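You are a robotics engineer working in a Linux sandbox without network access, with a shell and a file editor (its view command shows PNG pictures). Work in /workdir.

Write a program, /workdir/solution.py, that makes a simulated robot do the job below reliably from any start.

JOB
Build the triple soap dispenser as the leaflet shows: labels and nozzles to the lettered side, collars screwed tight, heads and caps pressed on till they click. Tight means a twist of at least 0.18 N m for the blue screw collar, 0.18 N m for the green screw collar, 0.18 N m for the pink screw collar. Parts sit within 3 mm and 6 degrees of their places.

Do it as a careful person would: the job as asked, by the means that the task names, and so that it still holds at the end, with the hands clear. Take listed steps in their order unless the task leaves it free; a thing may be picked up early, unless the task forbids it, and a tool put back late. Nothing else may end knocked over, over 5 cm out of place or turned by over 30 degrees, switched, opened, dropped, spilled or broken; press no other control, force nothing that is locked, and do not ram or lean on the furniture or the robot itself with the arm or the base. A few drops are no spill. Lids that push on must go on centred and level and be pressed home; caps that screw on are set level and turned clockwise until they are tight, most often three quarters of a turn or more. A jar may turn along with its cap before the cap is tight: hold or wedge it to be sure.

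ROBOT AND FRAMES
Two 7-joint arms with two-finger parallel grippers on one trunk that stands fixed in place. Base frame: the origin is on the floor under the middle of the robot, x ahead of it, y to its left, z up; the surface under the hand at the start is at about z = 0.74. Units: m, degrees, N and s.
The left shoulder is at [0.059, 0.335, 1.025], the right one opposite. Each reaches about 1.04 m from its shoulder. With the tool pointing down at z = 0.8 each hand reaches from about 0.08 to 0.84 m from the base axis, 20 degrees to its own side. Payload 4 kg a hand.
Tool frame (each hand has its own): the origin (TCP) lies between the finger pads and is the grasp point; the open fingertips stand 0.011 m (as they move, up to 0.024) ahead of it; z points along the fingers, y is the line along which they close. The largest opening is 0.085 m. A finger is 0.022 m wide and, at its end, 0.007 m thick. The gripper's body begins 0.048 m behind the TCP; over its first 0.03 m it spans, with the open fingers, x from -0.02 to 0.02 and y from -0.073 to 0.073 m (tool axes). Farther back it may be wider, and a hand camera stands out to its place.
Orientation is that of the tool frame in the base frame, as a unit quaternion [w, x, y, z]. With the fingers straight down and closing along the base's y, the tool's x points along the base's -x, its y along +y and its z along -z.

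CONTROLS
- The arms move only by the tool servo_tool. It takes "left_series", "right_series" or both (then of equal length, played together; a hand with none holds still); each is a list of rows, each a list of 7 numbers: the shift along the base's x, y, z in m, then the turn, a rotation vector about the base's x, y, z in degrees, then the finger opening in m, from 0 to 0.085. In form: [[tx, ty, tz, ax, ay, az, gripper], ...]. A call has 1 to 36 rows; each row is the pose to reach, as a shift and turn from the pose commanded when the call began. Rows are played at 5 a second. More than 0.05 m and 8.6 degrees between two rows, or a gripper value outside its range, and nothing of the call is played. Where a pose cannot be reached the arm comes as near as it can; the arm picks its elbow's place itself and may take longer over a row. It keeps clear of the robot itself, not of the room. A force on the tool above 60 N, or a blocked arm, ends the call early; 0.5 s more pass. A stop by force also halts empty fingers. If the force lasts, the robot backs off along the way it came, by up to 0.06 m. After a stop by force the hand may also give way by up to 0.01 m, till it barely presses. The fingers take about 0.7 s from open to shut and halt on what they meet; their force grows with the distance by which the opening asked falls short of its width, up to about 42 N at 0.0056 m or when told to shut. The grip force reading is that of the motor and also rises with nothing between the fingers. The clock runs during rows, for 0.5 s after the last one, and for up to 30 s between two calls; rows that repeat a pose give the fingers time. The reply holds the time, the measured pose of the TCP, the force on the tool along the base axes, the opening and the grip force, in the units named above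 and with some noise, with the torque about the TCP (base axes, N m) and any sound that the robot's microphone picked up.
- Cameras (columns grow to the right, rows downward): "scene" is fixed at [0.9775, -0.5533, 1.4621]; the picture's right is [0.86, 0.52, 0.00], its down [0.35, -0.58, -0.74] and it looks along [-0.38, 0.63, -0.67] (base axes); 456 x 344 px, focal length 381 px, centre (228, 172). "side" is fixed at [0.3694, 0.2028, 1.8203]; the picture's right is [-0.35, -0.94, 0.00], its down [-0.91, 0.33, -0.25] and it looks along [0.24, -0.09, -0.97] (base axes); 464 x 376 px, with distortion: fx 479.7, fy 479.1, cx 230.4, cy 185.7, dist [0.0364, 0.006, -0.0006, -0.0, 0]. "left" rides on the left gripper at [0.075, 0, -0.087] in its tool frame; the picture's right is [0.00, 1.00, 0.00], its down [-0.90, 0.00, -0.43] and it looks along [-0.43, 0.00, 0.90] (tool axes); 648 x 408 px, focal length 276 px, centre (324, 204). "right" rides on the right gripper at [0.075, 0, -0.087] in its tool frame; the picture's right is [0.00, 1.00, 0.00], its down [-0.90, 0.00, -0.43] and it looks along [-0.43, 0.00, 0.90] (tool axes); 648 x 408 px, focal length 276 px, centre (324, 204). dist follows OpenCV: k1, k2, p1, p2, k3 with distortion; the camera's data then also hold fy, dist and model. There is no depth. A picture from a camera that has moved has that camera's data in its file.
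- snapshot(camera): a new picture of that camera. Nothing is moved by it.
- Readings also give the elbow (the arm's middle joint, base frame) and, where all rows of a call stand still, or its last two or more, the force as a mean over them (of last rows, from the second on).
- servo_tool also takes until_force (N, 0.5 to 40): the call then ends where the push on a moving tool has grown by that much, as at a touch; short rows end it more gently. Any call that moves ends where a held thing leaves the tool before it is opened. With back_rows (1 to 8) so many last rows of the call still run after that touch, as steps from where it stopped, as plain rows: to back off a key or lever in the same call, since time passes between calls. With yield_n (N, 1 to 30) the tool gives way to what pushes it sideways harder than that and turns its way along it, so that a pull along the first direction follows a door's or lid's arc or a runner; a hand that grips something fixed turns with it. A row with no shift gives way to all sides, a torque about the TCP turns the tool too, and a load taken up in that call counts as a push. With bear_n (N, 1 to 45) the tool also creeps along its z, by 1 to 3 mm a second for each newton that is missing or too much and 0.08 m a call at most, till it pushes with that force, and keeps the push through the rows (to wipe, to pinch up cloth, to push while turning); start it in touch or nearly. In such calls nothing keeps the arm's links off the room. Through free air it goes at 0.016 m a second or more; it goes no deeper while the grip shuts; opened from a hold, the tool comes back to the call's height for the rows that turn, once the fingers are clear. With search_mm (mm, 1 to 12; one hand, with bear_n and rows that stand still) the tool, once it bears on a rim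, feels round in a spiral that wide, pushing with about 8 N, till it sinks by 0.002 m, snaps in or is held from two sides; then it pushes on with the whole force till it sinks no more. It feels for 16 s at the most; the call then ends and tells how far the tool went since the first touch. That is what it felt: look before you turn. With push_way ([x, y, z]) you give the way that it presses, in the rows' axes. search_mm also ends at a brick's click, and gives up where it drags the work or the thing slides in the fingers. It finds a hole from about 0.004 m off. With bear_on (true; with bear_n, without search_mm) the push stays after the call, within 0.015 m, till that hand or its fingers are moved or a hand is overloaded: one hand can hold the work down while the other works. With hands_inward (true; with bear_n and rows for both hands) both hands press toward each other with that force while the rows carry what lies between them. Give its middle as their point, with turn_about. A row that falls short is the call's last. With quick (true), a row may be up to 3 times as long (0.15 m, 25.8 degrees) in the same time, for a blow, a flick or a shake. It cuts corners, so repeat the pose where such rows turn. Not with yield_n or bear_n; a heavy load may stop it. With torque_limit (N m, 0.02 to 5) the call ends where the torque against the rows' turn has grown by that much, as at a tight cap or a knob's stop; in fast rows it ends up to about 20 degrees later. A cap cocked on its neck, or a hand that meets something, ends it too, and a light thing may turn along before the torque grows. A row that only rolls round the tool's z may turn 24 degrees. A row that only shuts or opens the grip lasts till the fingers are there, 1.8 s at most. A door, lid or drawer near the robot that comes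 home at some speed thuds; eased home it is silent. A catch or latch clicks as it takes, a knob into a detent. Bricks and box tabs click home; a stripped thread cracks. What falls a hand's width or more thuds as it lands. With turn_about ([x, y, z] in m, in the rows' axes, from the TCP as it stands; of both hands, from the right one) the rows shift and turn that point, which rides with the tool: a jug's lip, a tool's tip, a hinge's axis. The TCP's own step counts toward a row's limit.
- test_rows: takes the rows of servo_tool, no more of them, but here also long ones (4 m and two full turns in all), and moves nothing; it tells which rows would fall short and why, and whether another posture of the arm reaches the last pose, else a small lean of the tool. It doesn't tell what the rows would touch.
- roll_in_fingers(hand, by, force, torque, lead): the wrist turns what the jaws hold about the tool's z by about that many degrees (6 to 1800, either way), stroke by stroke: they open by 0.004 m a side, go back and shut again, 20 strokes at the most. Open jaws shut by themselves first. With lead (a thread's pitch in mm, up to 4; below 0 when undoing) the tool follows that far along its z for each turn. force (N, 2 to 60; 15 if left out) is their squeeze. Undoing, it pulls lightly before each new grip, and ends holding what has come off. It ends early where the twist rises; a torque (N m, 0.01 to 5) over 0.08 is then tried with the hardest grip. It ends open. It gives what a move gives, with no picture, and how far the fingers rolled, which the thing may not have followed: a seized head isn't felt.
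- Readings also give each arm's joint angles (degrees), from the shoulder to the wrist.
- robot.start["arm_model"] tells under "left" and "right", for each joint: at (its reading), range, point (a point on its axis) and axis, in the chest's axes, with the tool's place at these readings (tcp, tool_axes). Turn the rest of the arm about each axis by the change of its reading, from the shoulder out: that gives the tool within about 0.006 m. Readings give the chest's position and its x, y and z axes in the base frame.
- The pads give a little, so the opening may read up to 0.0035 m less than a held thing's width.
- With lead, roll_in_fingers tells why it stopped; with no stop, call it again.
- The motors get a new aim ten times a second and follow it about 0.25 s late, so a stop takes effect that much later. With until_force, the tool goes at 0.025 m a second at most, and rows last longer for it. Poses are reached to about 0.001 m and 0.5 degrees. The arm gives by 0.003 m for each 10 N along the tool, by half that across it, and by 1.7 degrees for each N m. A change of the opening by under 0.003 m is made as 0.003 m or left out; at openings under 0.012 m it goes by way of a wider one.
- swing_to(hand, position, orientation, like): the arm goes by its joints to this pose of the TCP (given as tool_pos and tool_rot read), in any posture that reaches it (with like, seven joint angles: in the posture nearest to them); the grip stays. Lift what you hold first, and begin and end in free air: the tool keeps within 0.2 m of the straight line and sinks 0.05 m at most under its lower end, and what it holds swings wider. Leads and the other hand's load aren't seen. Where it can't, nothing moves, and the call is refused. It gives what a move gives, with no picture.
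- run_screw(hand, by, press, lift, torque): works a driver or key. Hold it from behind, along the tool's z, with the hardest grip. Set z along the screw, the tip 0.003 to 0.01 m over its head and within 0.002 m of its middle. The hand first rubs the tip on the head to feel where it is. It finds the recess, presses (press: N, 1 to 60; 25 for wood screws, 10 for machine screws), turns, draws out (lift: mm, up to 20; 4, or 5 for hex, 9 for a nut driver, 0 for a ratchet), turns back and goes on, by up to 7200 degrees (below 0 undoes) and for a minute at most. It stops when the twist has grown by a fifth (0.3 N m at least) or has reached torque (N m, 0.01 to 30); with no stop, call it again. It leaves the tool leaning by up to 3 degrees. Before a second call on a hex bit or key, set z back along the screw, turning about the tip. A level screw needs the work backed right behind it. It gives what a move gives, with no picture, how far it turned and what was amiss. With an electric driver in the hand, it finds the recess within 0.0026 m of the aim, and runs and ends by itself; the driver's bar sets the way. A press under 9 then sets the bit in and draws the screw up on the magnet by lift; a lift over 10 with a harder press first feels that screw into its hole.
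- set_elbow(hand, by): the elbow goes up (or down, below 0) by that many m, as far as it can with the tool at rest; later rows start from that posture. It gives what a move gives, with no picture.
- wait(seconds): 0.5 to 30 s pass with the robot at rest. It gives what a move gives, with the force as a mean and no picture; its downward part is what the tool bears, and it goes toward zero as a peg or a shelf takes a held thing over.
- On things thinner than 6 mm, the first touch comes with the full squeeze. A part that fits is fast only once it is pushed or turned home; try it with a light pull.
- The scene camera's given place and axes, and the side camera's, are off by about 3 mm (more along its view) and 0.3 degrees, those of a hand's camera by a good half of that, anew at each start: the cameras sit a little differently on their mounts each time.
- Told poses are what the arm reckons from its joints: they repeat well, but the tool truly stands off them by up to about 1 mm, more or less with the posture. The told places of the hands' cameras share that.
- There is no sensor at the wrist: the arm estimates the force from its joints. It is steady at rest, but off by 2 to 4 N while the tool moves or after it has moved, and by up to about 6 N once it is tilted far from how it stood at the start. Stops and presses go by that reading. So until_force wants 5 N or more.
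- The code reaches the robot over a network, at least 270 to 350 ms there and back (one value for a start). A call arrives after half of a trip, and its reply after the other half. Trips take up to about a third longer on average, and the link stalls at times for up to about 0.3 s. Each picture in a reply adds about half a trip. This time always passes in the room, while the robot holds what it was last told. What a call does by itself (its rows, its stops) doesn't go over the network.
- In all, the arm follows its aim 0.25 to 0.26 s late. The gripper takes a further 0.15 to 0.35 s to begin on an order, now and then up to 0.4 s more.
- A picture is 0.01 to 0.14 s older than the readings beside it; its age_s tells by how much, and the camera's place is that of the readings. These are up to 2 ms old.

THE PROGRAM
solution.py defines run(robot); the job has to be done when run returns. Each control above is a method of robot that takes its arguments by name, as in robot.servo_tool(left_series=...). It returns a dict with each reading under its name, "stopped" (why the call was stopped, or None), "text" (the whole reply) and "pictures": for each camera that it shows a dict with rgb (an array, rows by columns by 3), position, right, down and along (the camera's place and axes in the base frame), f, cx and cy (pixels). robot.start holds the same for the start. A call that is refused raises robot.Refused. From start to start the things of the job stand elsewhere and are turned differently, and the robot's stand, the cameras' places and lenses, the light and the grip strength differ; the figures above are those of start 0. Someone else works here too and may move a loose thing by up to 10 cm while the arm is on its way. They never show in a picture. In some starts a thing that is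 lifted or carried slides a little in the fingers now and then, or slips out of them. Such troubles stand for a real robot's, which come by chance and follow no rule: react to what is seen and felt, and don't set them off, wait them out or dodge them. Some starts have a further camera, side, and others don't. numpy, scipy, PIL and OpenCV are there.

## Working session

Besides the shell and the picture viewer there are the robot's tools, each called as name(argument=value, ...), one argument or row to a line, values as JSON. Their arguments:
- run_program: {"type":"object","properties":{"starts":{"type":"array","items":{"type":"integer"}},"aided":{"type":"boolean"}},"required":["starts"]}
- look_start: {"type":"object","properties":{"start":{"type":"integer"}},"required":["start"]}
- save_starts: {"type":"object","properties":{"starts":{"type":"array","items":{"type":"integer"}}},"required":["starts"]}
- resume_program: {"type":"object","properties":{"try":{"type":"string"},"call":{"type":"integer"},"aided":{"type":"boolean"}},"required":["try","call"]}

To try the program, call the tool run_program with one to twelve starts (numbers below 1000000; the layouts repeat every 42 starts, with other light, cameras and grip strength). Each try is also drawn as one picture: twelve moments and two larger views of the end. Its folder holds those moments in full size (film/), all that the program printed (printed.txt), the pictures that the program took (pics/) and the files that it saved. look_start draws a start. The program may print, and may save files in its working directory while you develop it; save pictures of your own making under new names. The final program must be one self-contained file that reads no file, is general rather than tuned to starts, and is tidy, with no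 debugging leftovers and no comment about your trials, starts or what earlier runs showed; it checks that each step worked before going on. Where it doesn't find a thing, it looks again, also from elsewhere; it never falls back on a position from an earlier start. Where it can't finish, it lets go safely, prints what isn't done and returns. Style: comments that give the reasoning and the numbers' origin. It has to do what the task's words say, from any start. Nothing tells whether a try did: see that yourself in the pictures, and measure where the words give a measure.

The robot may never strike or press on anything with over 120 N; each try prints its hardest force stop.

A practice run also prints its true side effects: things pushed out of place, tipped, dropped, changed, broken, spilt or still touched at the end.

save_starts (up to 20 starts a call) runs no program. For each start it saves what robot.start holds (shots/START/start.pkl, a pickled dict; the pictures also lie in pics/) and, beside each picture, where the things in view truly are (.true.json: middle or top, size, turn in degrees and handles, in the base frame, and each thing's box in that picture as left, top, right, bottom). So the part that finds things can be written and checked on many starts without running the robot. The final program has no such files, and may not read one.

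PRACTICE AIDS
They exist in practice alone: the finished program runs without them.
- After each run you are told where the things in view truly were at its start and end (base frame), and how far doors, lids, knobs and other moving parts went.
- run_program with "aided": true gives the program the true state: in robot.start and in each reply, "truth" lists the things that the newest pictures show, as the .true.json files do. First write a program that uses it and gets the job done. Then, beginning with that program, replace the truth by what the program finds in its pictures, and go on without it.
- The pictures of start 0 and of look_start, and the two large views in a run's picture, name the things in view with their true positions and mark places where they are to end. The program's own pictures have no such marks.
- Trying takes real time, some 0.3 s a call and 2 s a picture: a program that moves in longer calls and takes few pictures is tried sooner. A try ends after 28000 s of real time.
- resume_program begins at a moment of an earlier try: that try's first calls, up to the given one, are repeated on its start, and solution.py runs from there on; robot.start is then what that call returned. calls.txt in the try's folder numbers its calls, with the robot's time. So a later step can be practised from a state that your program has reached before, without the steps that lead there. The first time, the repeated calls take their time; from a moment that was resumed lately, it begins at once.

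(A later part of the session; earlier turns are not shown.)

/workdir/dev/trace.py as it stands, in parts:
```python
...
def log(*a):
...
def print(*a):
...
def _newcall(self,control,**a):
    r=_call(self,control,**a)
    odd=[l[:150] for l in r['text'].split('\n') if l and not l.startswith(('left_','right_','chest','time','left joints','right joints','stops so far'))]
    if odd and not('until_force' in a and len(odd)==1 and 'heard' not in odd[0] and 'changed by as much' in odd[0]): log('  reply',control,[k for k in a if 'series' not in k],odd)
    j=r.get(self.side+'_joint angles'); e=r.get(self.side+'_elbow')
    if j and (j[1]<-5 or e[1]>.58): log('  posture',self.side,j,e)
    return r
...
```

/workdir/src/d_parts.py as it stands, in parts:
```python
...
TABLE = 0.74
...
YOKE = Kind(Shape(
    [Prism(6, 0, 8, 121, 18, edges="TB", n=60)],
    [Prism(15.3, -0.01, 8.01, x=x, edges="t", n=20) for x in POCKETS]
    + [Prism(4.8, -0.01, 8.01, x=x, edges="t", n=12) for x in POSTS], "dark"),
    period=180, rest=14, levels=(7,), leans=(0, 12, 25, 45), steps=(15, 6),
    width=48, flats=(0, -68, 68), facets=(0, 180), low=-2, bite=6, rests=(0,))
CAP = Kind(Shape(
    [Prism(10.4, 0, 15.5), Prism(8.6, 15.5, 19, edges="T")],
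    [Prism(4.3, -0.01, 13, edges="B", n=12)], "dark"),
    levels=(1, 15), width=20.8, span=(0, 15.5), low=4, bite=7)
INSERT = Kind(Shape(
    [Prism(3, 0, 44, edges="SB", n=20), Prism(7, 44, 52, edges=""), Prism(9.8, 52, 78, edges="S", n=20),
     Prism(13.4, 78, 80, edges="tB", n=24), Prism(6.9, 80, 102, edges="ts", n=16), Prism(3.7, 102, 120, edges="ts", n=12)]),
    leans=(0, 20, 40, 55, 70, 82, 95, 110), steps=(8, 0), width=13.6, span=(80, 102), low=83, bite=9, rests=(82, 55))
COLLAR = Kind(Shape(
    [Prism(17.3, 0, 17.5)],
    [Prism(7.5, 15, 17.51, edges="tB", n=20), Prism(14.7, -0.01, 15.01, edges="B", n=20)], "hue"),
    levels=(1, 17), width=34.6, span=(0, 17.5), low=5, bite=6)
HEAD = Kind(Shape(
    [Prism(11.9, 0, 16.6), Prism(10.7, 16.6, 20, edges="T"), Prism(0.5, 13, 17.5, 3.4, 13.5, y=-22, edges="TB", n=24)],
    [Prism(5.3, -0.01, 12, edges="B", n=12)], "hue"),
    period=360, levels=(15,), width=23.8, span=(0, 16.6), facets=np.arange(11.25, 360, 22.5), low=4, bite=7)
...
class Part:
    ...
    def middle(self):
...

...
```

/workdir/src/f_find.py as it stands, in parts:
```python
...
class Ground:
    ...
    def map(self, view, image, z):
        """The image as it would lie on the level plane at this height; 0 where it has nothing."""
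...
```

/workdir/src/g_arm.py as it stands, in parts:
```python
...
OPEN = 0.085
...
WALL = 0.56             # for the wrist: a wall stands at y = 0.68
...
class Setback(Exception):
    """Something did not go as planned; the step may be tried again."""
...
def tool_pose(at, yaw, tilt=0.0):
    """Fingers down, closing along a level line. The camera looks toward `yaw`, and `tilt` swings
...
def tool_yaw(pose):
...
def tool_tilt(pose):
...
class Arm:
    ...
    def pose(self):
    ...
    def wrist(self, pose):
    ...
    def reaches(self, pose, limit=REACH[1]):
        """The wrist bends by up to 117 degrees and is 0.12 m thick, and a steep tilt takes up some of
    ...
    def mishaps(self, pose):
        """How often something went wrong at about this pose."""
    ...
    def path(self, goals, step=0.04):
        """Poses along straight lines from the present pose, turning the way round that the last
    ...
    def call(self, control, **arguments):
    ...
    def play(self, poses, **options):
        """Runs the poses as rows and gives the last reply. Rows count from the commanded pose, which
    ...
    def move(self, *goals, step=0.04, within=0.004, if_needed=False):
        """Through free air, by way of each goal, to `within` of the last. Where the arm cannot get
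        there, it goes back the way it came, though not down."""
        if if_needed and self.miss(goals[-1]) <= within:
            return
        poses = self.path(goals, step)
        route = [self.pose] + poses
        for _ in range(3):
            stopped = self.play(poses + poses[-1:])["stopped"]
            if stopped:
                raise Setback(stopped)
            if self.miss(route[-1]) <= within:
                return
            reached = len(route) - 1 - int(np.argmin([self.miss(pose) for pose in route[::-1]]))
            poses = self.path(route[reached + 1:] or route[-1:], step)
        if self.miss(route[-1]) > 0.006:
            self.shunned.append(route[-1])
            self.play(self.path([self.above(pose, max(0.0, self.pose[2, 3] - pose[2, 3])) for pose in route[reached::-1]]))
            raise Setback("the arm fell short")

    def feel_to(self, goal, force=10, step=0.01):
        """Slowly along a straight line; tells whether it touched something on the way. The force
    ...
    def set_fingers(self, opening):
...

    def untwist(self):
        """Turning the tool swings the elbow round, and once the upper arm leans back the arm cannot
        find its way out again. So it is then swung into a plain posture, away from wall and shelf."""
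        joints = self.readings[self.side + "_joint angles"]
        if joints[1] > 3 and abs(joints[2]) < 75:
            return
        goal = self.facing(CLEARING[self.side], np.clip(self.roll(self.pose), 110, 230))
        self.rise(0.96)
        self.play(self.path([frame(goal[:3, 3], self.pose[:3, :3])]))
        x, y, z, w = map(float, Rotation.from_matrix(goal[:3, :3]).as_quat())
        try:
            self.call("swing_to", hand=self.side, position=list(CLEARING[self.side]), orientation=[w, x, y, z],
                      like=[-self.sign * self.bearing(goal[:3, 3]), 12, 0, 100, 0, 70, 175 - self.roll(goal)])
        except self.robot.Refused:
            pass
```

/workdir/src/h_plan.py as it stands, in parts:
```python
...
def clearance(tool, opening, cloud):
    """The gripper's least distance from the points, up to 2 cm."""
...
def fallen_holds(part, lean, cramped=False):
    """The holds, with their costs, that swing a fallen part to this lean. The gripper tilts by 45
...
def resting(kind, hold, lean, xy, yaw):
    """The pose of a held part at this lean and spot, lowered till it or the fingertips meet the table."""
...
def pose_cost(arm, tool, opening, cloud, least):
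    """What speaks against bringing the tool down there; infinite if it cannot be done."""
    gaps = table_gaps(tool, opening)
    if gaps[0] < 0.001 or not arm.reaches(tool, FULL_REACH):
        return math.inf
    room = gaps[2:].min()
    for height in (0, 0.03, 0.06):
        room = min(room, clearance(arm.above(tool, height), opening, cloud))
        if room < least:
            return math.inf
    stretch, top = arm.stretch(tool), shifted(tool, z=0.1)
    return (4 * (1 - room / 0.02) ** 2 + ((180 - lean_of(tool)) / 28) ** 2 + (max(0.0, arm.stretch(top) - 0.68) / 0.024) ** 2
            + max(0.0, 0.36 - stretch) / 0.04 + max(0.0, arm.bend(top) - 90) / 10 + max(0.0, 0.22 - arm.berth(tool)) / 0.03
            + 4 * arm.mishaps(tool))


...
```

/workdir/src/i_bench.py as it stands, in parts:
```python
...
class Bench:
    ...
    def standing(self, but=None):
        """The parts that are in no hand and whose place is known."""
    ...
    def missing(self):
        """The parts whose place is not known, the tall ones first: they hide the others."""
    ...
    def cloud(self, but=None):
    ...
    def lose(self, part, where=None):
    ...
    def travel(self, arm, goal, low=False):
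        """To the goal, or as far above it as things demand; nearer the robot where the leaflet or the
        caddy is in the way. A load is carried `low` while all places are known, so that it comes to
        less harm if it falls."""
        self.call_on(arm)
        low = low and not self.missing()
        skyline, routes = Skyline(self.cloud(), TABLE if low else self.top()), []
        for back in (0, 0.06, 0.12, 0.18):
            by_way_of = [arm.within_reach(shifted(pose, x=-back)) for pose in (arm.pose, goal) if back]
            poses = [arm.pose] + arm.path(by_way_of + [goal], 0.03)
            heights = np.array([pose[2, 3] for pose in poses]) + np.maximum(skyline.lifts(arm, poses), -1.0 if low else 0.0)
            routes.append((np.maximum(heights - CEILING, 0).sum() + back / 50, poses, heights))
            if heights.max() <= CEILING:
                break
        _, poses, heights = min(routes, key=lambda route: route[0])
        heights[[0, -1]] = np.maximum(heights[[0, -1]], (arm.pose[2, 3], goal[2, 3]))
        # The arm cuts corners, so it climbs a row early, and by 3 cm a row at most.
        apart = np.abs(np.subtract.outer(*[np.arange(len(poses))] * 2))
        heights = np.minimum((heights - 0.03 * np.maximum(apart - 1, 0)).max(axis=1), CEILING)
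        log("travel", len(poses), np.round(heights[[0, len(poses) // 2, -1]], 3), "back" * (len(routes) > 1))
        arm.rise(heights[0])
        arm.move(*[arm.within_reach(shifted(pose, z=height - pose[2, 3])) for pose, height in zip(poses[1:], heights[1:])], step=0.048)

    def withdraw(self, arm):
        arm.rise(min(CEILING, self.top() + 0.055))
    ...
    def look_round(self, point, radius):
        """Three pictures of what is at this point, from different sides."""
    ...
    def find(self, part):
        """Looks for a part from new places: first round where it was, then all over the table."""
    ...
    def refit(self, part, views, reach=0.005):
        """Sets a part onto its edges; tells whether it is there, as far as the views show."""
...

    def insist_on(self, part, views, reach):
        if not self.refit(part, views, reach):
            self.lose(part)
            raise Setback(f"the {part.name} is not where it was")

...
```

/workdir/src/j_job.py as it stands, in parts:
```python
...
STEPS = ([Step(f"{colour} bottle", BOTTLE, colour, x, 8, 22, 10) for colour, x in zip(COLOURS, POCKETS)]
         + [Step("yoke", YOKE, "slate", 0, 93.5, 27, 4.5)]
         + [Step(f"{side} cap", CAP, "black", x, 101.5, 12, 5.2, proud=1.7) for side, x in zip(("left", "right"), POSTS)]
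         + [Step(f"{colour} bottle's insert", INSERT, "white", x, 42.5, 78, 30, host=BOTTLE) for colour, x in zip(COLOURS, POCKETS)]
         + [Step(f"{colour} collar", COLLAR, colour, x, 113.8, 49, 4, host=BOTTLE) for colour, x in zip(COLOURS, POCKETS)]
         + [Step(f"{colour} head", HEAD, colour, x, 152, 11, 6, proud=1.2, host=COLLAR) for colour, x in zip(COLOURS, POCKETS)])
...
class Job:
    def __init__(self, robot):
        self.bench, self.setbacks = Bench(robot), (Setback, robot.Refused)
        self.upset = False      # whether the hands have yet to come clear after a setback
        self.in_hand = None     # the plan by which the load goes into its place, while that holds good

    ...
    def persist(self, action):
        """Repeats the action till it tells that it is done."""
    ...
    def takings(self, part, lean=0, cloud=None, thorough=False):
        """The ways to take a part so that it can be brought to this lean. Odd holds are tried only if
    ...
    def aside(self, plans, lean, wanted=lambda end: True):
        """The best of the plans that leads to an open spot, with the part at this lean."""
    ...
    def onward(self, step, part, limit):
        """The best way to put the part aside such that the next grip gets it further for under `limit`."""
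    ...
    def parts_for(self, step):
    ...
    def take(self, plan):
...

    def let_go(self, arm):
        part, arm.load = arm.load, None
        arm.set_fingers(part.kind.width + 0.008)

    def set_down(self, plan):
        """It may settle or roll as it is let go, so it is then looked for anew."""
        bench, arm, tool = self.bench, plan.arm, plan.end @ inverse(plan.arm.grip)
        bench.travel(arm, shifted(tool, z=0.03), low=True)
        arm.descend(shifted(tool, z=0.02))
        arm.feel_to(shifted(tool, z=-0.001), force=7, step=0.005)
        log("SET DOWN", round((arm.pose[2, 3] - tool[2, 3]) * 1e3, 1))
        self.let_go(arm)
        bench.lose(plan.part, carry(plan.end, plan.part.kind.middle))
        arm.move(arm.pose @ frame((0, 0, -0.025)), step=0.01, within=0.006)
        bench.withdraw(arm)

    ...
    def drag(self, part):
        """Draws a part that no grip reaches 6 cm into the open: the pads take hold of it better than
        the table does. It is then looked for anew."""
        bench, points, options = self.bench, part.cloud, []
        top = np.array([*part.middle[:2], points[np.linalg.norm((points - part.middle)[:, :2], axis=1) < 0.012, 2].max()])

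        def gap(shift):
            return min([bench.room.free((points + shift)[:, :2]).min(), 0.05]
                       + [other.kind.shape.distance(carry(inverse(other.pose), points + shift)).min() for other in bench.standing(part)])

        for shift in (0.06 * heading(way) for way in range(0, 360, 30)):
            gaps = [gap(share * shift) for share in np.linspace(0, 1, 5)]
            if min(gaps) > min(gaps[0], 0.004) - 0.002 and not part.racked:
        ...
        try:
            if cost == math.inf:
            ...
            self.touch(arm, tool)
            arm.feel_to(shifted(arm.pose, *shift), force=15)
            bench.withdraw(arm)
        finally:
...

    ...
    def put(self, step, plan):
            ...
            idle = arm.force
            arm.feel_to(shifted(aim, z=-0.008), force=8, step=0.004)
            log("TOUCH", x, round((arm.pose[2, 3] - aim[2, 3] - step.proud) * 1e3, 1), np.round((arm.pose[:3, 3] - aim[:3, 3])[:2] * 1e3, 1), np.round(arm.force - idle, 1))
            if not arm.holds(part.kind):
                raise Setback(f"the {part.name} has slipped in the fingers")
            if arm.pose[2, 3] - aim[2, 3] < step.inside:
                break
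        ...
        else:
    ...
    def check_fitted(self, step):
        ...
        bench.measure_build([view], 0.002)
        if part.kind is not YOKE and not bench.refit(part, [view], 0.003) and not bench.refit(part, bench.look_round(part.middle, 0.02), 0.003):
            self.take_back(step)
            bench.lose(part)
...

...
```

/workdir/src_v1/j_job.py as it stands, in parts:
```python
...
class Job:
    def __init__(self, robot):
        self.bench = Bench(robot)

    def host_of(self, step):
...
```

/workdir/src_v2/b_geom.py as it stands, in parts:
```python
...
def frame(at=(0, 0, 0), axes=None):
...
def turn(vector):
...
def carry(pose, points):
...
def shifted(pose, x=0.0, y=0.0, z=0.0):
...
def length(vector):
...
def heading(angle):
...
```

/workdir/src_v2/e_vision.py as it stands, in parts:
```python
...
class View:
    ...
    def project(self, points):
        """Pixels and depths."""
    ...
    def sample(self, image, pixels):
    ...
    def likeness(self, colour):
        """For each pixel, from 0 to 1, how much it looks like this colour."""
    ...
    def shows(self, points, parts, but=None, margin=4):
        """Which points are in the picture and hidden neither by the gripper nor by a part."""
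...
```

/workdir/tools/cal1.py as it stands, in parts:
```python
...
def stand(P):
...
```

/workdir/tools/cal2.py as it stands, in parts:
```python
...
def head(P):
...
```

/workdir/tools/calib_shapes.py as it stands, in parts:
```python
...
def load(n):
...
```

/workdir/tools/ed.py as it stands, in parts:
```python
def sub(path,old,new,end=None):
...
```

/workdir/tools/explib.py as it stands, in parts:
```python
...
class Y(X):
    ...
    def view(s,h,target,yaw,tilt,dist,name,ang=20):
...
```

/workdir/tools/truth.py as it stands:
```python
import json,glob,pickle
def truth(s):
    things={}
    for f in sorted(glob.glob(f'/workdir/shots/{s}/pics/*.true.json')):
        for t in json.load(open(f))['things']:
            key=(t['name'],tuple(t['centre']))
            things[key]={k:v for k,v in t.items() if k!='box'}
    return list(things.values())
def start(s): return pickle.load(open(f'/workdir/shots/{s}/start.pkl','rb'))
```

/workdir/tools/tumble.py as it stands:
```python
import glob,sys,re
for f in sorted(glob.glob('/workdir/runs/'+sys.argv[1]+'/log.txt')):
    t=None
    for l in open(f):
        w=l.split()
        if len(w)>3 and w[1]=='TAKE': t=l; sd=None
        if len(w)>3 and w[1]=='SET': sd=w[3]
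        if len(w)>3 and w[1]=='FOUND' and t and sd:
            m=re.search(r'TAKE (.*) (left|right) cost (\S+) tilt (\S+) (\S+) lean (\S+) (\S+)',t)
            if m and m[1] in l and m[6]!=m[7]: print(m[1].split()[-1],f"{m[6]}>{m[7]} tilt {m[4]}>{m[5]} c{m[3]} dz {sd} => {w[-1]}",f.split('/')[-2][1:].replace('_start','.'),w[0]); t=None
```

```bash
cd /workdir; rm -rf src_v3; cp -r src src_v3; python - <<'E'
exec(open('/workdir/tools/ed.py').read())
sub('g_arm.py','''            reached = len(route) - 1''','''            self.raise_elbow()
            reached = len(route) - 1''')
sub('g_arm.py','''    def untwist(self):''','''    def raise_elbow(self):
        """Under a tilted tool the elbow drifts sideways, toward the wall or the robot's head."""
        line, elbow = (point - self.shoulder for point in (self.wrist(self.pose), self.readings[self.side + "_elbow"]))
        if abs(np.cross(line, elbow)[2]) > 0.1 * length(line[:2]):
            self.call("set_elbow", hand=self.side, by=0.2)

    def untwist(self):''')
sub('i_bench.py','''zip(poses[1:], heights[1:])], step=0.048)
''','''zip(poses[1:], heights[1:])], step=0.048)
        arm.raise_elbow()
''')
sub('h_plan.py','''            + 4 * arm.mishaps(tool))''','''            + max(0.0, arm.wrist(tool)[1] - WALL + 0.08) / 0.02 + 4 * arm.mishaps(tool))''')
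sub('j_job.py','''self.bench, self.setbacks = Bench(robot), (Setback, robot.Refused)''','''self.bench = Bench(robot)
        self.setbacks = (Setback, robot.Refused, ValueError, cv2.error)     # the last two: a fit was left without data''')
sub('j_job.py','42.5, 78, 30, host','42.5, 78, 5, host')
sub('j_job.py','''    def let_go(self, arm):
        part, arm.load = arm.load, None
        arm.set_fingers(part.kind.width + 0.008)
''','''    def let_go(self, arm, wider=()):
        """The fingers open by 4 mm a side, or to the first of the `wider` openings that has room."""
        cloud, width, arm.load = self.bench.cloud(), arm.load.kind.width, None
        arm.set_fingers(next((wide for wide in wider if clearance(arm.pose, wide, cloud) > 0.005), width + 0.008))
''')
sub('j_job.py','''        self.let_go(arm)
        bench.lose(plan.part, carry''','''        self.let_go(arm, (OPEN, 0.07, 0.056))       # a nozzle must not come to rest on a finger
        bench.lose(plan.part, carry''')
sub('j_job.py','''        top = np.array([*part.middle[:2], points[np.linalg.norm((points - part.middle)[:, :2], axis=1) < 0.012, 2].max()])
''','''        top = points[np.argmax(points[:, 2] - 0.2 * np.linalg.norm((points - part.middle)[:, :2], axis=1))]
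''')
sub('j_job.py','''            arm.feel_to(shifted(arm.pose, *shift), force=15)
''','''            arm.play(arm.path([shifted(arm.pose, *shift)], 0.006), bear_n=9, push_way=[0, 0, -1])
''')
sub('j_job.py','''            arm.feel_to(shifted(aim, z=-0.008), force=8, step=0.004)
''','''            touched = arm.feel_to(shifted(aim, z=-0.01), force=8, step=0.004)
''')
sub('j_job.py','''            if arm.pose[2, 3] - aim[2, 3] < step.inside:''','''            if touched and arm.pose[2, 3] - aim[2, 3] < step.inside:''')
sub('j_job.py','''        if part.kind is not YOKE and not bench.refit(part, [view], 0.003) and not bench.refit(part, bench.look_round(part.middle, 0.02), 0.003):
''','''        if part.kind is not YOKE and not bench.confirm(part, [view]) and not bench.confirm(part, bench.look_round(part.middle, 0.02)):
''')
sub('i_bench.py','''    def insist_on(self''','''    def confirm(self, part, views):
        """Whether a fitted part is there. An empty neck has much the same edges as an insert's flange,
        but is not white."""
        if part.kind is INSERT:
            ring = carry(part.pose, [(*0.01 * heading(angle)[:2], 0.08) for angle in range(0, 360, 15)])
            white = [view.sample(view.likeness("bare"), view.project(ring)[0][None])[0][view.shows(ring, self.standing(), part)] for view in views]
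            if sum(map(np.sum, white)) <= 0.5 * sum(map(len, white)):
                return False
        return self.refit(part, views, 0.003)

    def insist_on(self''')
E
cat > dev/tumbletest.py <<'E'
def run(robot):
    job=Job(robot); b=job.bench; job.persist(b.survey)
    rng=np.random.default_rng(int(b.stand.pose[0,3]*1e6))
    def lay(step):
        def act():
            for p in b.missing(): b.find(p)
            part=job.parts_for(step)[0]
            if not part.stands: return True
            plan=job.aside(job.takings(part,0),0)
            if not plan: return True
            job.take(plan); arm=plan.arm
            goal=plan.end@plan.hold
            b.travel(arm,shifted(goal,z=0.05),low=True)
            for _ in range(20):
                t=rng.choice([-1,1])*rng.uniform(40,50); g=tool_pose(arm.pose[:3,3],tool_yaw(arm.pose),t)
                if arm.reaches(g): arm.move(g,within=.01); break
            arm.set_fingers(OPEN); arm.call('wait',seconds=1); arm.set_fingers(0); log('TESTDROP',part.name)
            raise Setback('test')
        job.persist(act)
    def right(step):
        def act():
            for p in b.missing(): b.find(p)
            part=job.parts_for(step)[0]
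            if part.stands: return True
            plan=job.onward(step,part,math.inf)
            if not plan: return job.drag(part)
            job.take(plan); job.set_down(plan)
        job.persist(act)
    def drag(step):
        done=[]
        def act():
            for p in b.missing(): b.find(p)
            if done: return True
            done.append(1); job.drag(job.parts_for(step)[0])
        job.persist(act)
    for k,step in enumerate([STEPS[i] for i in (12,13,14,12,13,int(rng.integers(3)),int(rng.integers(9,12)),4)]):
        try:
            lay(step)
            if k>=4: drag(step)
            if k<5: right(step)
        except Stuck as e: log('STUCK',e); b.loose=[p for p in b.loose if p.pose is not None]
    try: drag(STEPS[3])
    except Stuck as e: log('STUCK',e)
E
tools/build.sh dev/trace.py dev/tumbletest.py; sed -i "s/if j and (j\[1\]<-5 or e\[1\]>.58)/if j and (j[1]<-5 or e[1]>.58 or 'short' in r['text'] or control=='set_elbow')/" dev/trace.py;  tools/build.sh dev/trace.py dev/tumbletest.py
```

```text
(no output)
```

run_program(
  starts=[117,114,119,121,116,122],
  aided=true,
)

```text
start 117: the program crashed; ended at 1556 s after 935 calls; force stops 0; side effects: none; picture: runs/031_start117/film.png
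truly, at the start (base frame, m): dispenser stand middle [0.674, -0.158, 0.796], turned 18.0 degrees; blue dispenser bottle middle [0.517, 0.376, 0.796], turned 147.0 degrees; pump insert middle [0.789, -0.335, 0.812], turned -123.0 degrees; green dispenser bottle middle [0.745, 0.231, 0.796], turned 123.0 degrees; pump insert middle [0.761, -0.377, 0.812], turned -123.0 degrees; pink dispenser bottle middle [0.541, 0.212, 0.796], turned -21.0 degrees; pump insert middle [0.733, -0.418, 0.812], turned -123.0 degrees; yoke plate middle [0.651, 0.224, 0.758], turned -96.0 degrees; blue screw collar middle [0.543, -0.367, 0.749], turned -88.0 degrees; blue pump head middle [0.623, -0.52, 0.75], turned 32.0 degrees; green screw collar middle [0.746, -0.539, 0.749], turned -75.0 degrees; green pump head middle [0.483, -0.082, 0.75], turned 4.0 degrees; pink screw collar middle [0.669, 0.0, 0.749], turned 154.0 degrees; pink pump head middle [0.567, -0.303, 0.75], turned 9.0 degrees; lock cap middle [0.465, 0.112, 0.749], turned 131.0 degrees; lock cap middle [0.517, 0.295, 0.749], turned 126.0 degrees
truly, at the end (base frame, m): dispenser stand middle [0.674, -0.158, 0.796], turned 18.0 degrees; blue dispenser bottle middle [0.517, 0.376, 0.796], turned 147.0 degrees; pump insert middle [0.789, -0.335, 0.812], turned -123.0 degrees; green dispenser bottle middle [0.745, 0.231, 0.796], turned 123.0 degrees; pump insert middle [0.762, -0.377, 0.812], turned -123.0 degrees; pink dispenser bottle middle [0.541, 0.212, 0.796], turned -21.0 degrees; pump insert middle [0.735, -0.419, 0.812], turned -123.0 degrees; yoke plate middle [0.651, 0.224, 0.758], turned -96.0 degrees; blue screw collar middle [0.543, -0.367, 0.749], turned -88.0 degrees; blue pump head middle [0.508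, 0.014, 0.75], turned 142.0 degrees; green screw collar middle [0.746, -0.539, 0.749], turned -75.0 degrees; green pump head middle [0.483, -0.082, 0.75], turned 4.0 degrees; pink screw collar middle [0.669, 0.0, 0.749], turned 154.0 degrees; pink pump head middle [0.567, -0.303, 0.75], turned 9.0 degrees; lock cap middle [0.465, 0.112, 0.749], turned 131.0 degrees; lock cap middle [0.517, 0.295, 0.749], turned 126.0 degrees
Traceback (most recent call last):
  File "solution.py", line 2233, in run
    lay(step)
    ~~~^^^^^^
  File "solution.py", line 2214, in lay
    job.persist(act)
    ~~~~~~~~~~~^^^^^
  File "solution.py", line 1727, in persist
    if action():
       ~~~~~~^^
  File "solution.py", line 2202, in act
    part=job.parts_for(step)[0]
         ~~~~~~~~~~~~~~~~~~~^^^
IndexError: list index out of range

start 114: the program ran to its end; ended at 1859 s after 843 calls; force stops 0; side effects: none; picture: runs/031_start114/film.png
truly, at the start (base frame, m): dispenser stand middle [0.534, 0.041, 0.796], turned -26.0 degrees; blue dispenser bottle middle [0.658, 0.379, 0.796], turned 156.0 degrees; pump insert middle [0.718, -0.177, 0.812], turned -96.0 degrees; green dispenser bottle middle [0.564, 0.524, 0.796], turned -94.0 degrees; pump insert middle [0.712, -0.227, 0.812], turned -96.0 degrees; pink dispenser bottle middle [0.468, 0.489, 0.796], turned -56.0 degrees; pump insert middle [0.706, -0.276, 0.812], turned -96.0 degrees; yoke plate middle [0.548, 0.297, 0.758], turned -101.0 degrees; blue screw collar middle [0.742, 0.055, 0.749], turned -12.0 degrees; blue pump head middle [0.485, -0.12, 0.75], turned 92.0 degrees; green screw collar middle [0.802, -0.115, 0.749], turned 95.0 degrees; green pump head middle [0.624, -0.24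, 0.75], turned 87.0 degrees; pink screw collar middle [0.668, 0.215, 0.749], turned -54.0 degrees; pink pump head middle [0.587, -0.316, 0.75], turned 78.0 degrees; lock cap middle [0.747, 0.131, 0.749], turned -57.0 degrees; lock cap middle [0.723, 0.258, 0.749], turned -125.0 degrees
truly, at the end (base frame, m): dispenser stand middle [0.534, 0.041, 0.796], turned -26.0 degrees; blue dispenser bottle middle [0.755, 0.353, 0.764], turned -124.0 degrees; pump insert middle [0.718, -0.177, 0.812], turned -96.0 degrees; green dispenser bottle middle [0.564, 0.524, 0.796], turned -94.0 degrees; pump insert middle [0.712, -0.227, 0.812], turned -96.0 degrees; pink dispenser bottle middle [0.468, 0.489, 0.796], turned -56.0 degrees; pump insert middle [0.706, -0.276, 0.812], turned -96.0 degrees; yoke plate middle [0.551, 0.241, 0.758], turned -101.0 degrees; blue screw collar middle [0.742, 0.055, 0.749], turned -12.0 degrees; blue pump head middle [0.448, -0.22, 0.75], turned -17.0 degrees; green screw collar middle [0.599, -0.257, 0.757], turned 125.0 degrees; green pump head middle [0.542, -0.152, 0.75], turned -85.0 degrees; pink screw collar middle [0.668, 0.215, 0.749], turned -54.0 degrees; pink pump head middle [0.534, -0.324, 0.75], turned 82.0 degrees; lock cap middle [0.747, 0.131, 0.749], turned -57.0 degrees; lock cap middle [0.626, 0.183, 0.75], turned 80.0 degrees

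start 119: the program ran to its end; ended at 2365 s after 1099 calls; force stops 0; side effects: none; picture: runs/031_start119/film.png
truly, at the start (base frame, m): dispenser stand middle [0.487, 0.061, 0.796], turned -94.0 degrees; blue dispenser bottle middle [0.625, 0.069, 0.796], turned -54.0 degrees; pump insert middle [0.615, -0.234, 0.812], turned -88.0 degrees; green dispenser bottle middle [0.388, 0.212, 0.796], turned 82.0 degrees; pump insert middle [0.617, -0.284, 0.812], turned -88.0 degrees; pink dispenser bottle middle [0.293, 0.278, 0.796], turned -119.0 degrees; pump insert middle [0.618, -0.334, 0.812], turned -88.0 degrees; yoke plate middle [0.391, 0.385, 0.758], turned -82.0 degrees; blue screw collar middle [0.621, -0.011, 0.749], turned 174.0 degrees; blue pump head middle [0.39, -0.398, 0.75], turned 150.0 degrees; green screw collar middle [0.524, -0.154, 0.749], turned 135.0 degrees; green pump head middle [0.354, -0.029, 0.75], turned -50.0 degrees; pink screw collar middle [0.438, -0.283, 0.749], turned 133.0 degrees; pink pump head middle [0.239, -0.025, 0.75], turned 65.0 degrees; lock cap middle [0.372, 0.032, 0.749], turned 26.0 degrees; lock cap middle [0.281, 0.481, 0.749], turned -89.0 degrees
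truly, at the end (base frame, m): dispenser stand middle [0.487, 0.061, 0.796], turned -94.0 degrees; blue dispenser bottle middle [0.625, 0.069, 0.796], turned -54.0 degrees; pump insert middle [0.615, -0.234, 0.812], turned -88.0 degrees; green dispenser bottle middle [0.388, 0.213, 0.796], turned 81.0 degrees; pump insert middle [0.617, -0.284, 0.812], turned -88.0 degrees; pink dispenser bottle middle [0.317, 0.077, 0.764], turned 132.0 degrees; pump insert middle [0.618, -0.334, 0.812], turned -88.0 degrees; yoke plate middle [0.443, 0.356, 0.758], turned -82.0 degrees; blue screw collar middle [0.62, -0.002, 0.749], turned 174.0 degrees; blue pump head middle [0.411, -0.163, 0.75], turned 157.0 degrees; green screw collar middle [0.543, -0.136, 0.749], turned 72.0 degrees; green pump head middle [0.321, -0.074, 0.75], turned 147.0 degrees; pink screw collar middle [0.438, -0.283, 0.749], turned 133.0 degrees; pink pump head middle [0.323, -0.318, 0.75], turned 34.0 degrees; lock cap middle [0.371, 0.028, 0.75], turned 72.0 degrees; lock cap middle [0.592, 0.137, 0.75], turned 119.0 degrees

start 121: the program ran to its end; ended at 5237 s after 2492 calls; force stops 0; side effects: ds lock1 on the floor; picture: runs/031_start121/film.png
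truly, at the start (base frame, m): dispenser stand middle [0.446, -0.052, 0.796], turned -3.0 degrees; blue dispenser bottle middle [0.587, 0.171, 0.796], turned -138.0 degrees; pump insert middle [0.42, -0.227, 0.812], turned -68.0 degrees; green dispenser bottle middle [0.562, 0.341, 0.796], turned 55.0 degrees; pump insert middle [0.438, -0.273, 0.812], turned -68.0 degrees; pink dispenser bottle middle [0.295, 0.141, 0.796], turned 155.0 degrees; pump insert middle [0.457, -0.319, 0.812], turned -68.0 degrees; yoke plate middle [0.481, 0.17, 0.758], turned -88.0 degrees; blue screw collar middle [0.621, -0.252, 0.749], turned -95.0 degrees; blue pump head middle [0.612, -0.154, 0.75], turned 87.0 degrees; green screw collar middle [0.314, -0.329, 0.749], turned -44.0 degrees; green pump head middle [0.31, -0.464, 0.75], turned 49.0 degrees; pink screw collar middle [0.284, -0.251, 0.749], turned -111.0 degrees; pink pump head middle [0.501, -0.444, 0.75], turned -97.0 degrees; lock cap middle [0.401, 0.186, 0.749], turned -12.0 degrees; lock cap middle [0.301, 0.245, 0.749], turned -79.0 degrees
truly, at the end (base frame, m): dispenser stand middle [0.446, -0.052, 0.796], turned -3.0 degrees; blue dispenser bottle middle [0.587, 0.171, 0.796], turned -138.0 degrees; pump insert middle [0.42, -0.227, 0.812], turned -68.0 degrees; green dispenser bottle middle [0.388, 0.442, 0.764], turned 19.0 degrees; pump insert middle [0.438, -0.273, 0.812], turned -68.0 degrees; pink dispenser bottle middle [0.295, 0.141, 0.796], turned 155.0 degrees; pump insert middle [0.457, -0.319, 0.812], turned -68.0 degrees; yoke plate middle [0.511, 0.12, 0.758], turned -88.0 degrees; blue screw collar middle [0.621, -0.252, 0.749], turned -95.0 degrees; blue pump head middle [0.379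, 0.055, 0.75], turned -42.0 degrees; green screw collar middle [0.314, -0.329, 0.749], turned -44.0 degrees; green pump head middle [0.526, -0.198, 0.75], turned -103.0 degrees; pink screw collar middle [0.317, -0.243, 0.749], turned 180.0 degrees; pink pump head middle [0.526, -0.444, 0.75], turned -79.0 degrees; lock cap middle [0.401, 0.186, 0.749], turned -12.0 degrees; lock cap middle [0.039, 0.199, 0.01], turned 74.0 degrees

start 116: the program ran to its end; ended at 3152 s after 1506 calls; force stops 0; side effects: ds lock1 on the floor; picture: runs/031_start116/film.png
truly, at the start (base frame, m): dispenser stand middle [0.542, 0.091, 0.796], turned -83.0 degrees; blue dispenser bottle middle [0.435, 0.085, 0.796], turned -153.0 degrees; pump insert middle [0.615, -0.141, 0.812], turned -103.0 degrees; green dispenser bottle middle [0.563, 0.287, 0.796], turned 170.0 degrees; pump insert middle [0.603, -0.19, 0.812], turned -103.0 degrees; pink dispenser bottle middle [0.3, 0.118, 0.796], turned -31.0 degrees; pump insert middle [0.592, -0.238, 0.812], turned -103.0 degrees; yoke plate middle [0.393, 0.382, 0.758], turned -63.0 degrees; blue screw collar middle [0.648, 0.137, 0.749], turned -57.0 degrees; blue pump head middle [0.378, -0.038, 0.75], turned -166.0 degrees; green screw collar middle [0.28, -0.301, 0.749], turned 96.0 degrees; green pump head middle [0.437, -0.209, 0.75], turned -123.0 degrees; pink screw collar middle [0.567, -0.338, 0.749], turned 11.0 degrees; pink pump head middle [0.289, -0.117, 0.75], turned -150.0 degrees; lock cap middle [0.429, 0.018, 0.749], turned -141.0 degrees; lock cap middle [0.282, 0.336, 0.749], turned -100.0 degrees
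truly, at the end (base frame, m):

start 122: the program crashed; ended at 2882 s after 1325 calls; force stops 0; side effects: none; picture: runs/031_start122/film.png
truly, at the start (base frame, m): dispenser stand middle [0.425, 0.074, 0.796], turned 143.0 degrees; blue dispenser bottle middle [0.671, 0.046, 0.796], turned -105.0 degrees; pump insert middle [0.533, -0.126, 0.812], turned -80.0 degrees; green dispenser bottle middle [0.618, 0.182, 0.796], turned -28.0 degrees; pump insert middle [0.542, -0.175, 0.812], turned -80.0 degrees; pink dispenser bottle middle [0.565, 0.283, 0.796], turned 168.0 degrees; pump insert middle [0.551, -0.224, 0.812], turned -80.0 degrees; yoke plate middle [0.426, 0.375, 0.758], turned -80.0 degrees; blue screw collar middle [0.464, -0.323, 0.749], turned 81.0 degrees; blue pump head middle [0.319, -0.269, 0.75], turned -170.0 degrees; green screw collar middle [0.459, -0.44, 0.749], turned 6.0 degrees; green pump head middle [0.639, -0.066, 0.75], turned -18.0 degrees; pink screw collar middle [0.606, 0.088, 0.749], turned 4.0 degrees; pink pump head middle [0.357, -0.086, 0.75], turned 147.0 degrees; lock cap middle [0.328, 0.224, 0.749], turned -27.0 degrees; lock cap middle [0.519, 0.483, 0.749], turned 136.0 degrees
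truly, at the end (base frame, m): dispenser stand middle [0.425, 0.074, 0.796], turned 143.0 degrees; blue dispenser bottle middle [0.67, 0.046, 0.796], turned -106.0 degrees; pump insert middle [0.533, -0.126, 0.812], turned -80.0 degrees; green dispenser bottle middle [0.618, 0.182, 0.796], turned -28.0 degrees; pump insert middle [0.542, -0.175, 0.812], turned -80.0 degrees; pink dispenser bottle middle [0.565, 0.283, 0.796], turned 168.0 degrees; pump insert middle [0.551, -0.224, 0.812], turned -80.0 degrees; yoke plate middle [0.426, 0.375, 0.758], turned -80.0 degrees; blue screw collar middle [0.464, -0.323, 0.749], turned 81.0 degrees; blue pump head middle [0.376, -0.233, 0.75], turned 52.0 degrees; green screw collar middle [0.459, -0.44, 0.749], turned 6.0 degrees; green pump head middle [0.491, 0.161, 0.749], turned -151.0 degrees; pink screw collar middle [0.606, 0.088, 0.749], turned 4.0 degrees; pink pump head middle [0.403, -0.085, 0.75], turned -40.0 degrees; lock cap middle [0.328, 0.224, 0.749], turned -27.0 degrees; lock cap middle [0.519, 0.483, 0.749], turned 136.0 degrees
Traceback (most recent call last):
  File "solution.py", line 2233, in run
    lay(step)
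    ~~~^^^^^^
  File "solution.py", line 2214, in lay
    job.persist(act)
    ~~~~~~~~~~~^^^^^
  File "solution.py", line 1727, in persist
    if action():
       ~~~~~~^^
  File "solution.py", line 2202, in act
    part=job.parts_for(step)[0]
         ~~~~~~~~~~~~~~~~~~~^^^
IndexError: list index out of range
```

```bash
cd /workdir; python tools/tumble.py '031_*' | sort; grep -h -E "STUCK|PRINT" runs/031*/log.txt | cut -c8-110 | sort | uniq -c | sort -rn | head -20; grep -c set_elbow runs/031*/calls.txt
```

```text
head 169>90 tilt -41>60 c27.9 dz -0.7 => 179 31.117 256
head 178>90 tilt -40>53 c22.6 dz 0.4 => 91 31.122 508
head 178>90 tilt 43>-45 c26.0 dz -0.9 => 91 31.121 1364
head 179>90 tilt -44>45 c20.7 dz 1.3 => 91 31.121 1684
head 179>90 tilt -44>45 c20.9 dz 1.3 => 179 31.121 334
head 179>90 tilt -44>45 c22.8 dz 0.4 => 92 31.121 402
head 179>90 tilt -45>45 c20.7 dz 0.9 => 0 31.116 223
head 179>90 tilt -45>45 c20.7 dz 1.1 => 90 31.122 2148
head 179>90 tilt -45>45 c20.9 dz 1.7 => 89 31.116 354
head 179>90 tilt -45>45 c21.2 dz 1.7 => 92 31.122 2817
head 179>90 tilt -46>45 c21.2 dz 0.3 => 0 31.119 910
head 179>90 tilt -46>45 c21.8 dz 1.6 => 90 31.121 1890
head 179>90 tilt -46>45 c22.0 dz 1.3 => 93 31.121 1045
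head 179>90 tilt 44>-45 c21.8 dz 3.2 => 92 31.117 328
head 180>90 tilt -45>45 c20.6 dz 1.2 => 89 31.122 2546
head 180>90 tilt -45>45 c20.6 dz 3.5 => 90 31.122 304
head 180>90 tilt -45>45 c20.7 dz 1.3 => 88 31.114 850
head 180>90 tilt -45>45 c20.7 dz 1.5 => 90 31.121 734
head 180>90 tilt -45>45 c20.7 dz 1.8 => 91 31.122 2413
head 5>0 tilt 3>7 c1.0 dz 1.5 => 0 31.119 763
head 86>20 tilt -41>25 c11.7 dz -1.4 => 0 31.114 987
head 87>90 tilt -5>-7 c16.8 dz 0.9 => 89 31.122 700
head 88>20 tilt -28>40 c12.9 dz -0.6 => 86 31.114 925
head 88>20 tilt -28>40 c13.8 dz -0.9 => 89 31.122 1944
head 88>20 tilt -43>25 c12.0 dz -1.3 => 0 31.121 863
head 88>20 tilt 36>-32 c12.3 dz -0.9 => 179 31.117 843
head 89>20 tilt -29>40 c14.8 dz 0.5 => 0 31.114 507
head 89>20 tilt -29>40 c15.2 dz -1.0 => 91 31.122 2283
head 89>20 tilt -29>40 c15.4 dz -1.1 => 90 31.122 2014
head 89>20 tilt -44>25 c12.0 dz -1.1 => 0 31.114 635
head 89>20 tilt -44>25 c12.1 dz -0.9 => 0 31.116 548
head 89>20 tilt -44>25 c12.1 dz -1.2 => 91 31.116 414
head 89>20 tilt -44>25 c16.1 dz 0.3 => 0 31.116 755
head 89>20 tilt 29>-40 c12.4 dz -0.7 => 89 31.122 1174
head 89>20 tilt 29>-40 c12.4 dz -0.9 => 89 31.122 770
head 89>20 tilt 29>-40 c12.5 dz -0.7 => 90 31.122 1040
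head 89>20 tilt 29>-40 c12.5 dz -1.3 => 90 31.122 905
head 89>20 tilt 44>-25 c12.6 dz -1.0 => 0 31.119 1052
head 89>90 tilt -6>-7 c16.8 dz 0.4 => 90 31.122 1370
head 89>90 tilt -7>-7 c16.8 dz 0.1 => 92 31.122 1237
head 89>90 tilt -7>-7 c16.8 dz 0.3 => 89 31.122 835
head 89>90 tilt -9>-7 c15.4 dz 0.1 => 90 31.114 1159
head 90>20 tilt -30>40 c12.6 dz -0.7 => 89 31.122 2217
head 90>20 tilt -30>40 c12.6 dz -1.2 => 91 31.121 1230
head 90>20 tilt -30>40 c13.4 dz -0.9 => 179 31.122 2755
head 90>20 tilt -30>40 c14.3 dz -0.8 => 179 31.122 2080
head 90>20 tilt -30>40 c7.6 dz -0.1 => 0 31.114 1232
head 90>20 tilt -45>25 c12.1 dz -0.5 => 88 31.121 798
head 90>20 tilt -45>25 c12.2 dz -1.3 => 0 31.114 234
head 90>20 tilt -45>25 c12.4 dz -0.5 => 0 31.119 364
head 90>20 tilt -45>25 c12.4 dz -0.6 => 0 31.122 369
head 90>20 tilt -45>25 c12.5 dz -1.3 => 0 31.121 1958
head 90>20 tilt -45>25 c14.6 dz -1.6 => 0 31.121 1504
head 90>20 tilt 30>-40 c12.5 dz -0.5 => 90 31.122 1442
head 90>20 tilt 30>-40 c13.0 dz -1.0 => 89 31.114 432
head 90>20 tilt 30>-40 c14.7 dz -0.7 => 93 31.117 465
head 91>20 tilt -24>48 c16.2 dz -0.7 => 180 31.122 2345
head 91>20 tilt -31>40 c12.7 dz -1.1 => 180 31.122 2479
head 91>20 tilt -31>40 c12.9 dz -0.5 => 180 31.114 772
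head 91>20 tilt -31>40 c13.8 dz -1.2 => 90 31.121 1434
head 91>20 tilt -31>40 c14.4 dz -1.2 => 88 31.122 1878
head 91>20 tilt -31>40 c14.5 dz -0.9 => 91 31.122 1809
head 91>20 tilt -31>40 c14.9 dz -1.1 => 91 31.122 1737
head 91>20 tilt -46>25 c12.2 dz -1.3 => 0 31.121 598
head 91>20 tilt -46>25 c12.4 dz -0.9 => 89 31.116 478
head 91>20 tilt -46>25 c12.8 dz -1.2 => 95 31.121 1756
head 91>20 tilt 31>-40 c13.0 dz -0.6 => 90 31.119 286
head 91>20 tilt 31>-40 c13.9 dz -0.7 => 178 31.121 1292
head 91>90 tilt -7>-7 c16.7 dz 0.1 => 92 31.122 570
head 92>20 tilt -32>40 c12.7 dz -1.1 => 91 31.122 1670
head 92>20 tilt -40>33 c12.7 dz -1.1 => 0 31.121 465
head 92>20 tilt -47>25 c12.5 dz -1.7 => 0 31.122 2882
head 92>20 tilt -47>25 c13.6 dz -1.6 => 87 31.122 634
head 92>20 tilt -47>25 c14.2 dz -0.5 => 5 31.119 689
head 92>20 tilt 32>-40 c12.7 dz -1.2 => 89 31.122 1307
head 92>20 tilt 32>-40 c13.0 dz -1.3 => 90 31.117 397
head 92>90 tilt -6>-7 c20.7 dz 1.4 => 90 31.114 368
head 93>20 tilt -33>40 c13.0 dz -0.9 => 93 31.121 1108
head 93>20 tilt 33>-40 c13.7 dz -1.0 => 90 31.121 1170
head 93>90 tilt -3>0 c16.7 dz 0.4 => 92 31.122 1607
head 94>20 tilt 34>-40 c8.2 dz -0.1 => 0 31.116 1316
head 94>20 tilt 42>-33 c15.4 dz -1.3 => 0 31.119 1235
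head 95>20 tilt -35>40 c13.7 dz -1.0 => 179 31.121 1822
     58 PRINT Setback: test
     50 PRINT Setback: the arm fell short
      5 STUCK it went wrong too often
      2 STUCK the cap is nowhere to be seen
      1 STUCK the blue head is nowhere to be seen
      1 PRINT Setback: the green head is not where it was
      1 PRINT Setback: the fingers did not close on the blue head
      1 PRINT Setback: the cap is not where it was
      1 PRINT Setback: the blue head is not where it was
      1 PRINT Setback: stopped in row 5 (right hand): the held thing left the tool; the commanded pose is now t
      1 PRINT Setback: no grip reaches the cap
runs/031_start114/calls.txt:14
runs/031_start116/calls.txt:40
runs/031_start117/calls.txt:237
runs/031_start119/calls.txt:19
runs/031_start121/calls.txt:58
runs/031_start122/calls.txt:39
```

```bash
cd /workdir; export OMP_NUM_THREADS=1 OPENBLAS_NUM_THREADS=1; cat > tools/falls.py <<'E'
exec(open('/workdir/tools/lib.py').read())
for kind,spin in ((HEAD,103),(CAP,0),(COLLAR,0)):
    pose=frame((0.5,0,0),turn((0,90,0))@turn((0,0,0 if not spin else 13)))
    p=Part('x',kind,pose,'blue'); p.pose=shifted(pose,z=TABLE-p.cloud[:,2].min())
    print(kind.width,'nozzle dir',(-p.pose[:3,1]).round(2),p.middle.round(3))
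    for lean in (0,20,30,38):
        out={}
        for c,h in fallen_holds(p,lean):
            end=resting(kind,h,lean,np.array([0.5,0]),0); fall=(carry(end,kind.cloud)[:,2].min()-TABLE)*1e3
            k=round(tool_tilt(p.pose@h)/7.5)*7.5
            if k not in out or c<out[k][0]: out[k]=(c,fall,tool_tilt(end@h))
        print(' lean',lean,' '.join(f"[{k:.0f}>{v[2]:.0f} c{v[0]:.1f} f{v[1]:.0f}]" for k,v in sorted(out.items()) if abs(k)>20))
E
python tools/falls.py; grep -m1 -B14 -A6 "fell short" runs/031_start117/log.txt | cut -c1-230
```

```text
0.0238 nozzle dir [ 0.   -0.97 -0.22] [0.513 0.    0.752]
 lean 0 [-45>45 c7.2 f14] [45>-45 c7.2 f14]
 lean 20 [-45>25 c4.6 f6] [-38>33 c5.2 f6] [-30>40 c5.2 f8] [-22>48 c5.7 f10] [30>-40 c5.2 f8] [38>-33 c5.2 f6] [45>-25 c4.6 f6]
 lean 30 [-45>15 c3.2 f2] [-38>23 c3.8 f2] [-30>30 c4.0 f5] [-22>37 c4.6 f5] [22>-38 c4.6 f5] [30>-30 c4.0 f5] [38>-23 c3.8 f2] [45>-15 c3.2 f2]
 lean 38 [-45>7 c2.5 f0] [-38>15 c2.9 f1] [-30>22 c3.0 f2] [-22>29 c3.7 f2] [22>-30 c3.7 f2] [30>-22 c3.0 f2] [38>-15 c2.9 f1] [45>-7 c2.5 f0]
0.0208 nozzle dir [-0. -1. -0.] [0.511 0.    0.75 ]
 lean 0 [-45>45 c3.6 f8] [-38>53 c6.0 f16] [45>-45 c3.6 f8]
 lean 20 [-45>25 c1.4 f1] [-38>33 c1.2 f3] [-30>40 c1.3 f1] [-22>48 c1.0 f0] [30>-40 c1.3 f1] [38>-33 c1.2 f3] [45>-25 c1.4 f1]
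 lean 30 [-45>15 c0.7 f0] [-38>23 c0.3 f0] [-30>30 c0.5 f0] [-22>37 c0.3 f0] [22>-37 c0.3 f0] [30>-30 c0.5 f0] [38>-23 c0.3 f0] [45>-15 c0.7 f0]
 lean 38 [-45>7 c0.6 f0] [-38>15 c0.3 f0] [-30>22 c0.2 f0] [-22>29 c0.1 f0] [22>-29 c0.1 f0] [30>-22 c0.2 f0] [38>-15 c0.3 f0] [45>-7 c0.6 f0]
0.0346 nozzle dir [-0. -1. -0.] [0.51  0.    0.757]
 lean 0 [-45>45 c0.5 f1] [-38>53 c3.3 f9] [-30>60 c10.4 f19] [45>-45 c0.5 f1] [52>-38 c4.6 f1]
 lean 20 [-45>25 c0.0 f0] [-38>33 c0.0 f0] [-30>40 c0.0 f0] [-22>48 c0.0 f0] [30>-40 c0.0 f0] [38>-33 c0.0 f0] [45>-25 c0.0 f0] [52>-18 c2.9 f0]
 lean 30 [-45>15 c0.0 f0] [-38>23 c0.0 f-0] [-30>30 c0.0 f-0] [-22>37 c0.0 f0] [22>-37 c0.0 f0] [30>-30 c0.0 f-0] [38>-23 c0.0 f-0] [45>-15 c0.0 f0] [52>-7 c2.9 f-0]
 lean 38 [-45>7 c0.0 f0] [-38>15 c0.0 f0] [-30>22 c0.0 f0] [-22>29 c0.0 f0] [22>-29 c0.0 f0] [30>-22 c0.0 f0] [38>-15 c0.0 f0] [45>-7 c0.0 f0] [52>1 c2.9 f0]
   481   reply servo_tool [] ['left hand out of reach, approached as far as the arm can: row 20 (row 20: joint 7 at its end (1 is at the shoulder); short by 0.002 m and 5.0 degrees)']
   481   posture left [-7.2, 87.7, -119.5, 88.1, -90.6, -106.8, 175.4] [0.4748, 0.3968, 1.047]
   482   reply servo_tool [] ['left hand out of reach, approached as far as the arm can: row 1 (row 1: joint 7 at its end (1 is at the shoulder); short by 0.002 m and 7.0 degrees)']
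   482   posture left [-7.2, 87.7, -119.5, 88.1, -90.6, -106.8, 175.4] [0.4748, 0.3968, 1.047]
   483   reply set_elbow ['hand', 'by'] ['left hand out of reach, approached as far as the arm can: row 1']
   483   posture left [-7.2, 87.7, -119.5, 88.1, -90.6, -106.8, 175.4] [0.4748, 0.3968, 1.047]
   485   reply servo_tool [] ['left hand out of reach, approached as far as the arm can: row 1 (row 1: joint 7 at its end (1 is at the shoulder); short by 0.002 m and 4.0 degrees)']
   485   posture left [-5.4, 90.3, -123.8, 88.2, -87.4, -111.0, 175.3] [0.477, 0.3849, 1.0279]
   486   reply set_elbow ['hand', 'by'] ['left hand out of reach, approached as far as the arm can: row 1']
   486   posture left [-5.4, 90.3, -123.8, 88.1, -87.4, -111.0, 175.3] [0.477, 0.3849, 1.0279]
   487   reply servo_tool [] ['left hand out of reach, approached as far as the arm can: row 1 (row 1: joint 7 at its end (1 is at the shoulder); short by 0.002 m and 5.0 degrees)']
   487   posture left [-5.4, 90.3, -123.8, 88.1, -87.4, -111.0, 175.3] [0.477, 0.3849, 1.0279]
   488   reply set_elbow ['hand', 'by'] ['left hand out of reach, approached as far as the arm can: row 1']
   488   posture left [-6.1, 89.3, -122.2, 88.1, -88.6, -109.6, 175.3] [0.4768, 0.39, 1.0348]
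   498 PRINT Setback: the arm fell short
   503 TAKE blue head left cost 17.7 tilt 33 -40 lean 93 20 roll 210 230
   503 travel 26 [0.927 0.916 0.916] 
   512 # 47 left take true-lying [-0.8  0.6 -1. ] tilt 91 / 93
   512 refit blue head [-0.4  0.7 -0.4] 0.76 67
   512 refit cap [ 0.4  0.3 -0. ] 1.0 54
   519 # 48 left take true-lying [-0.5 -0.2 -1. ] tilt 91 / 93
```

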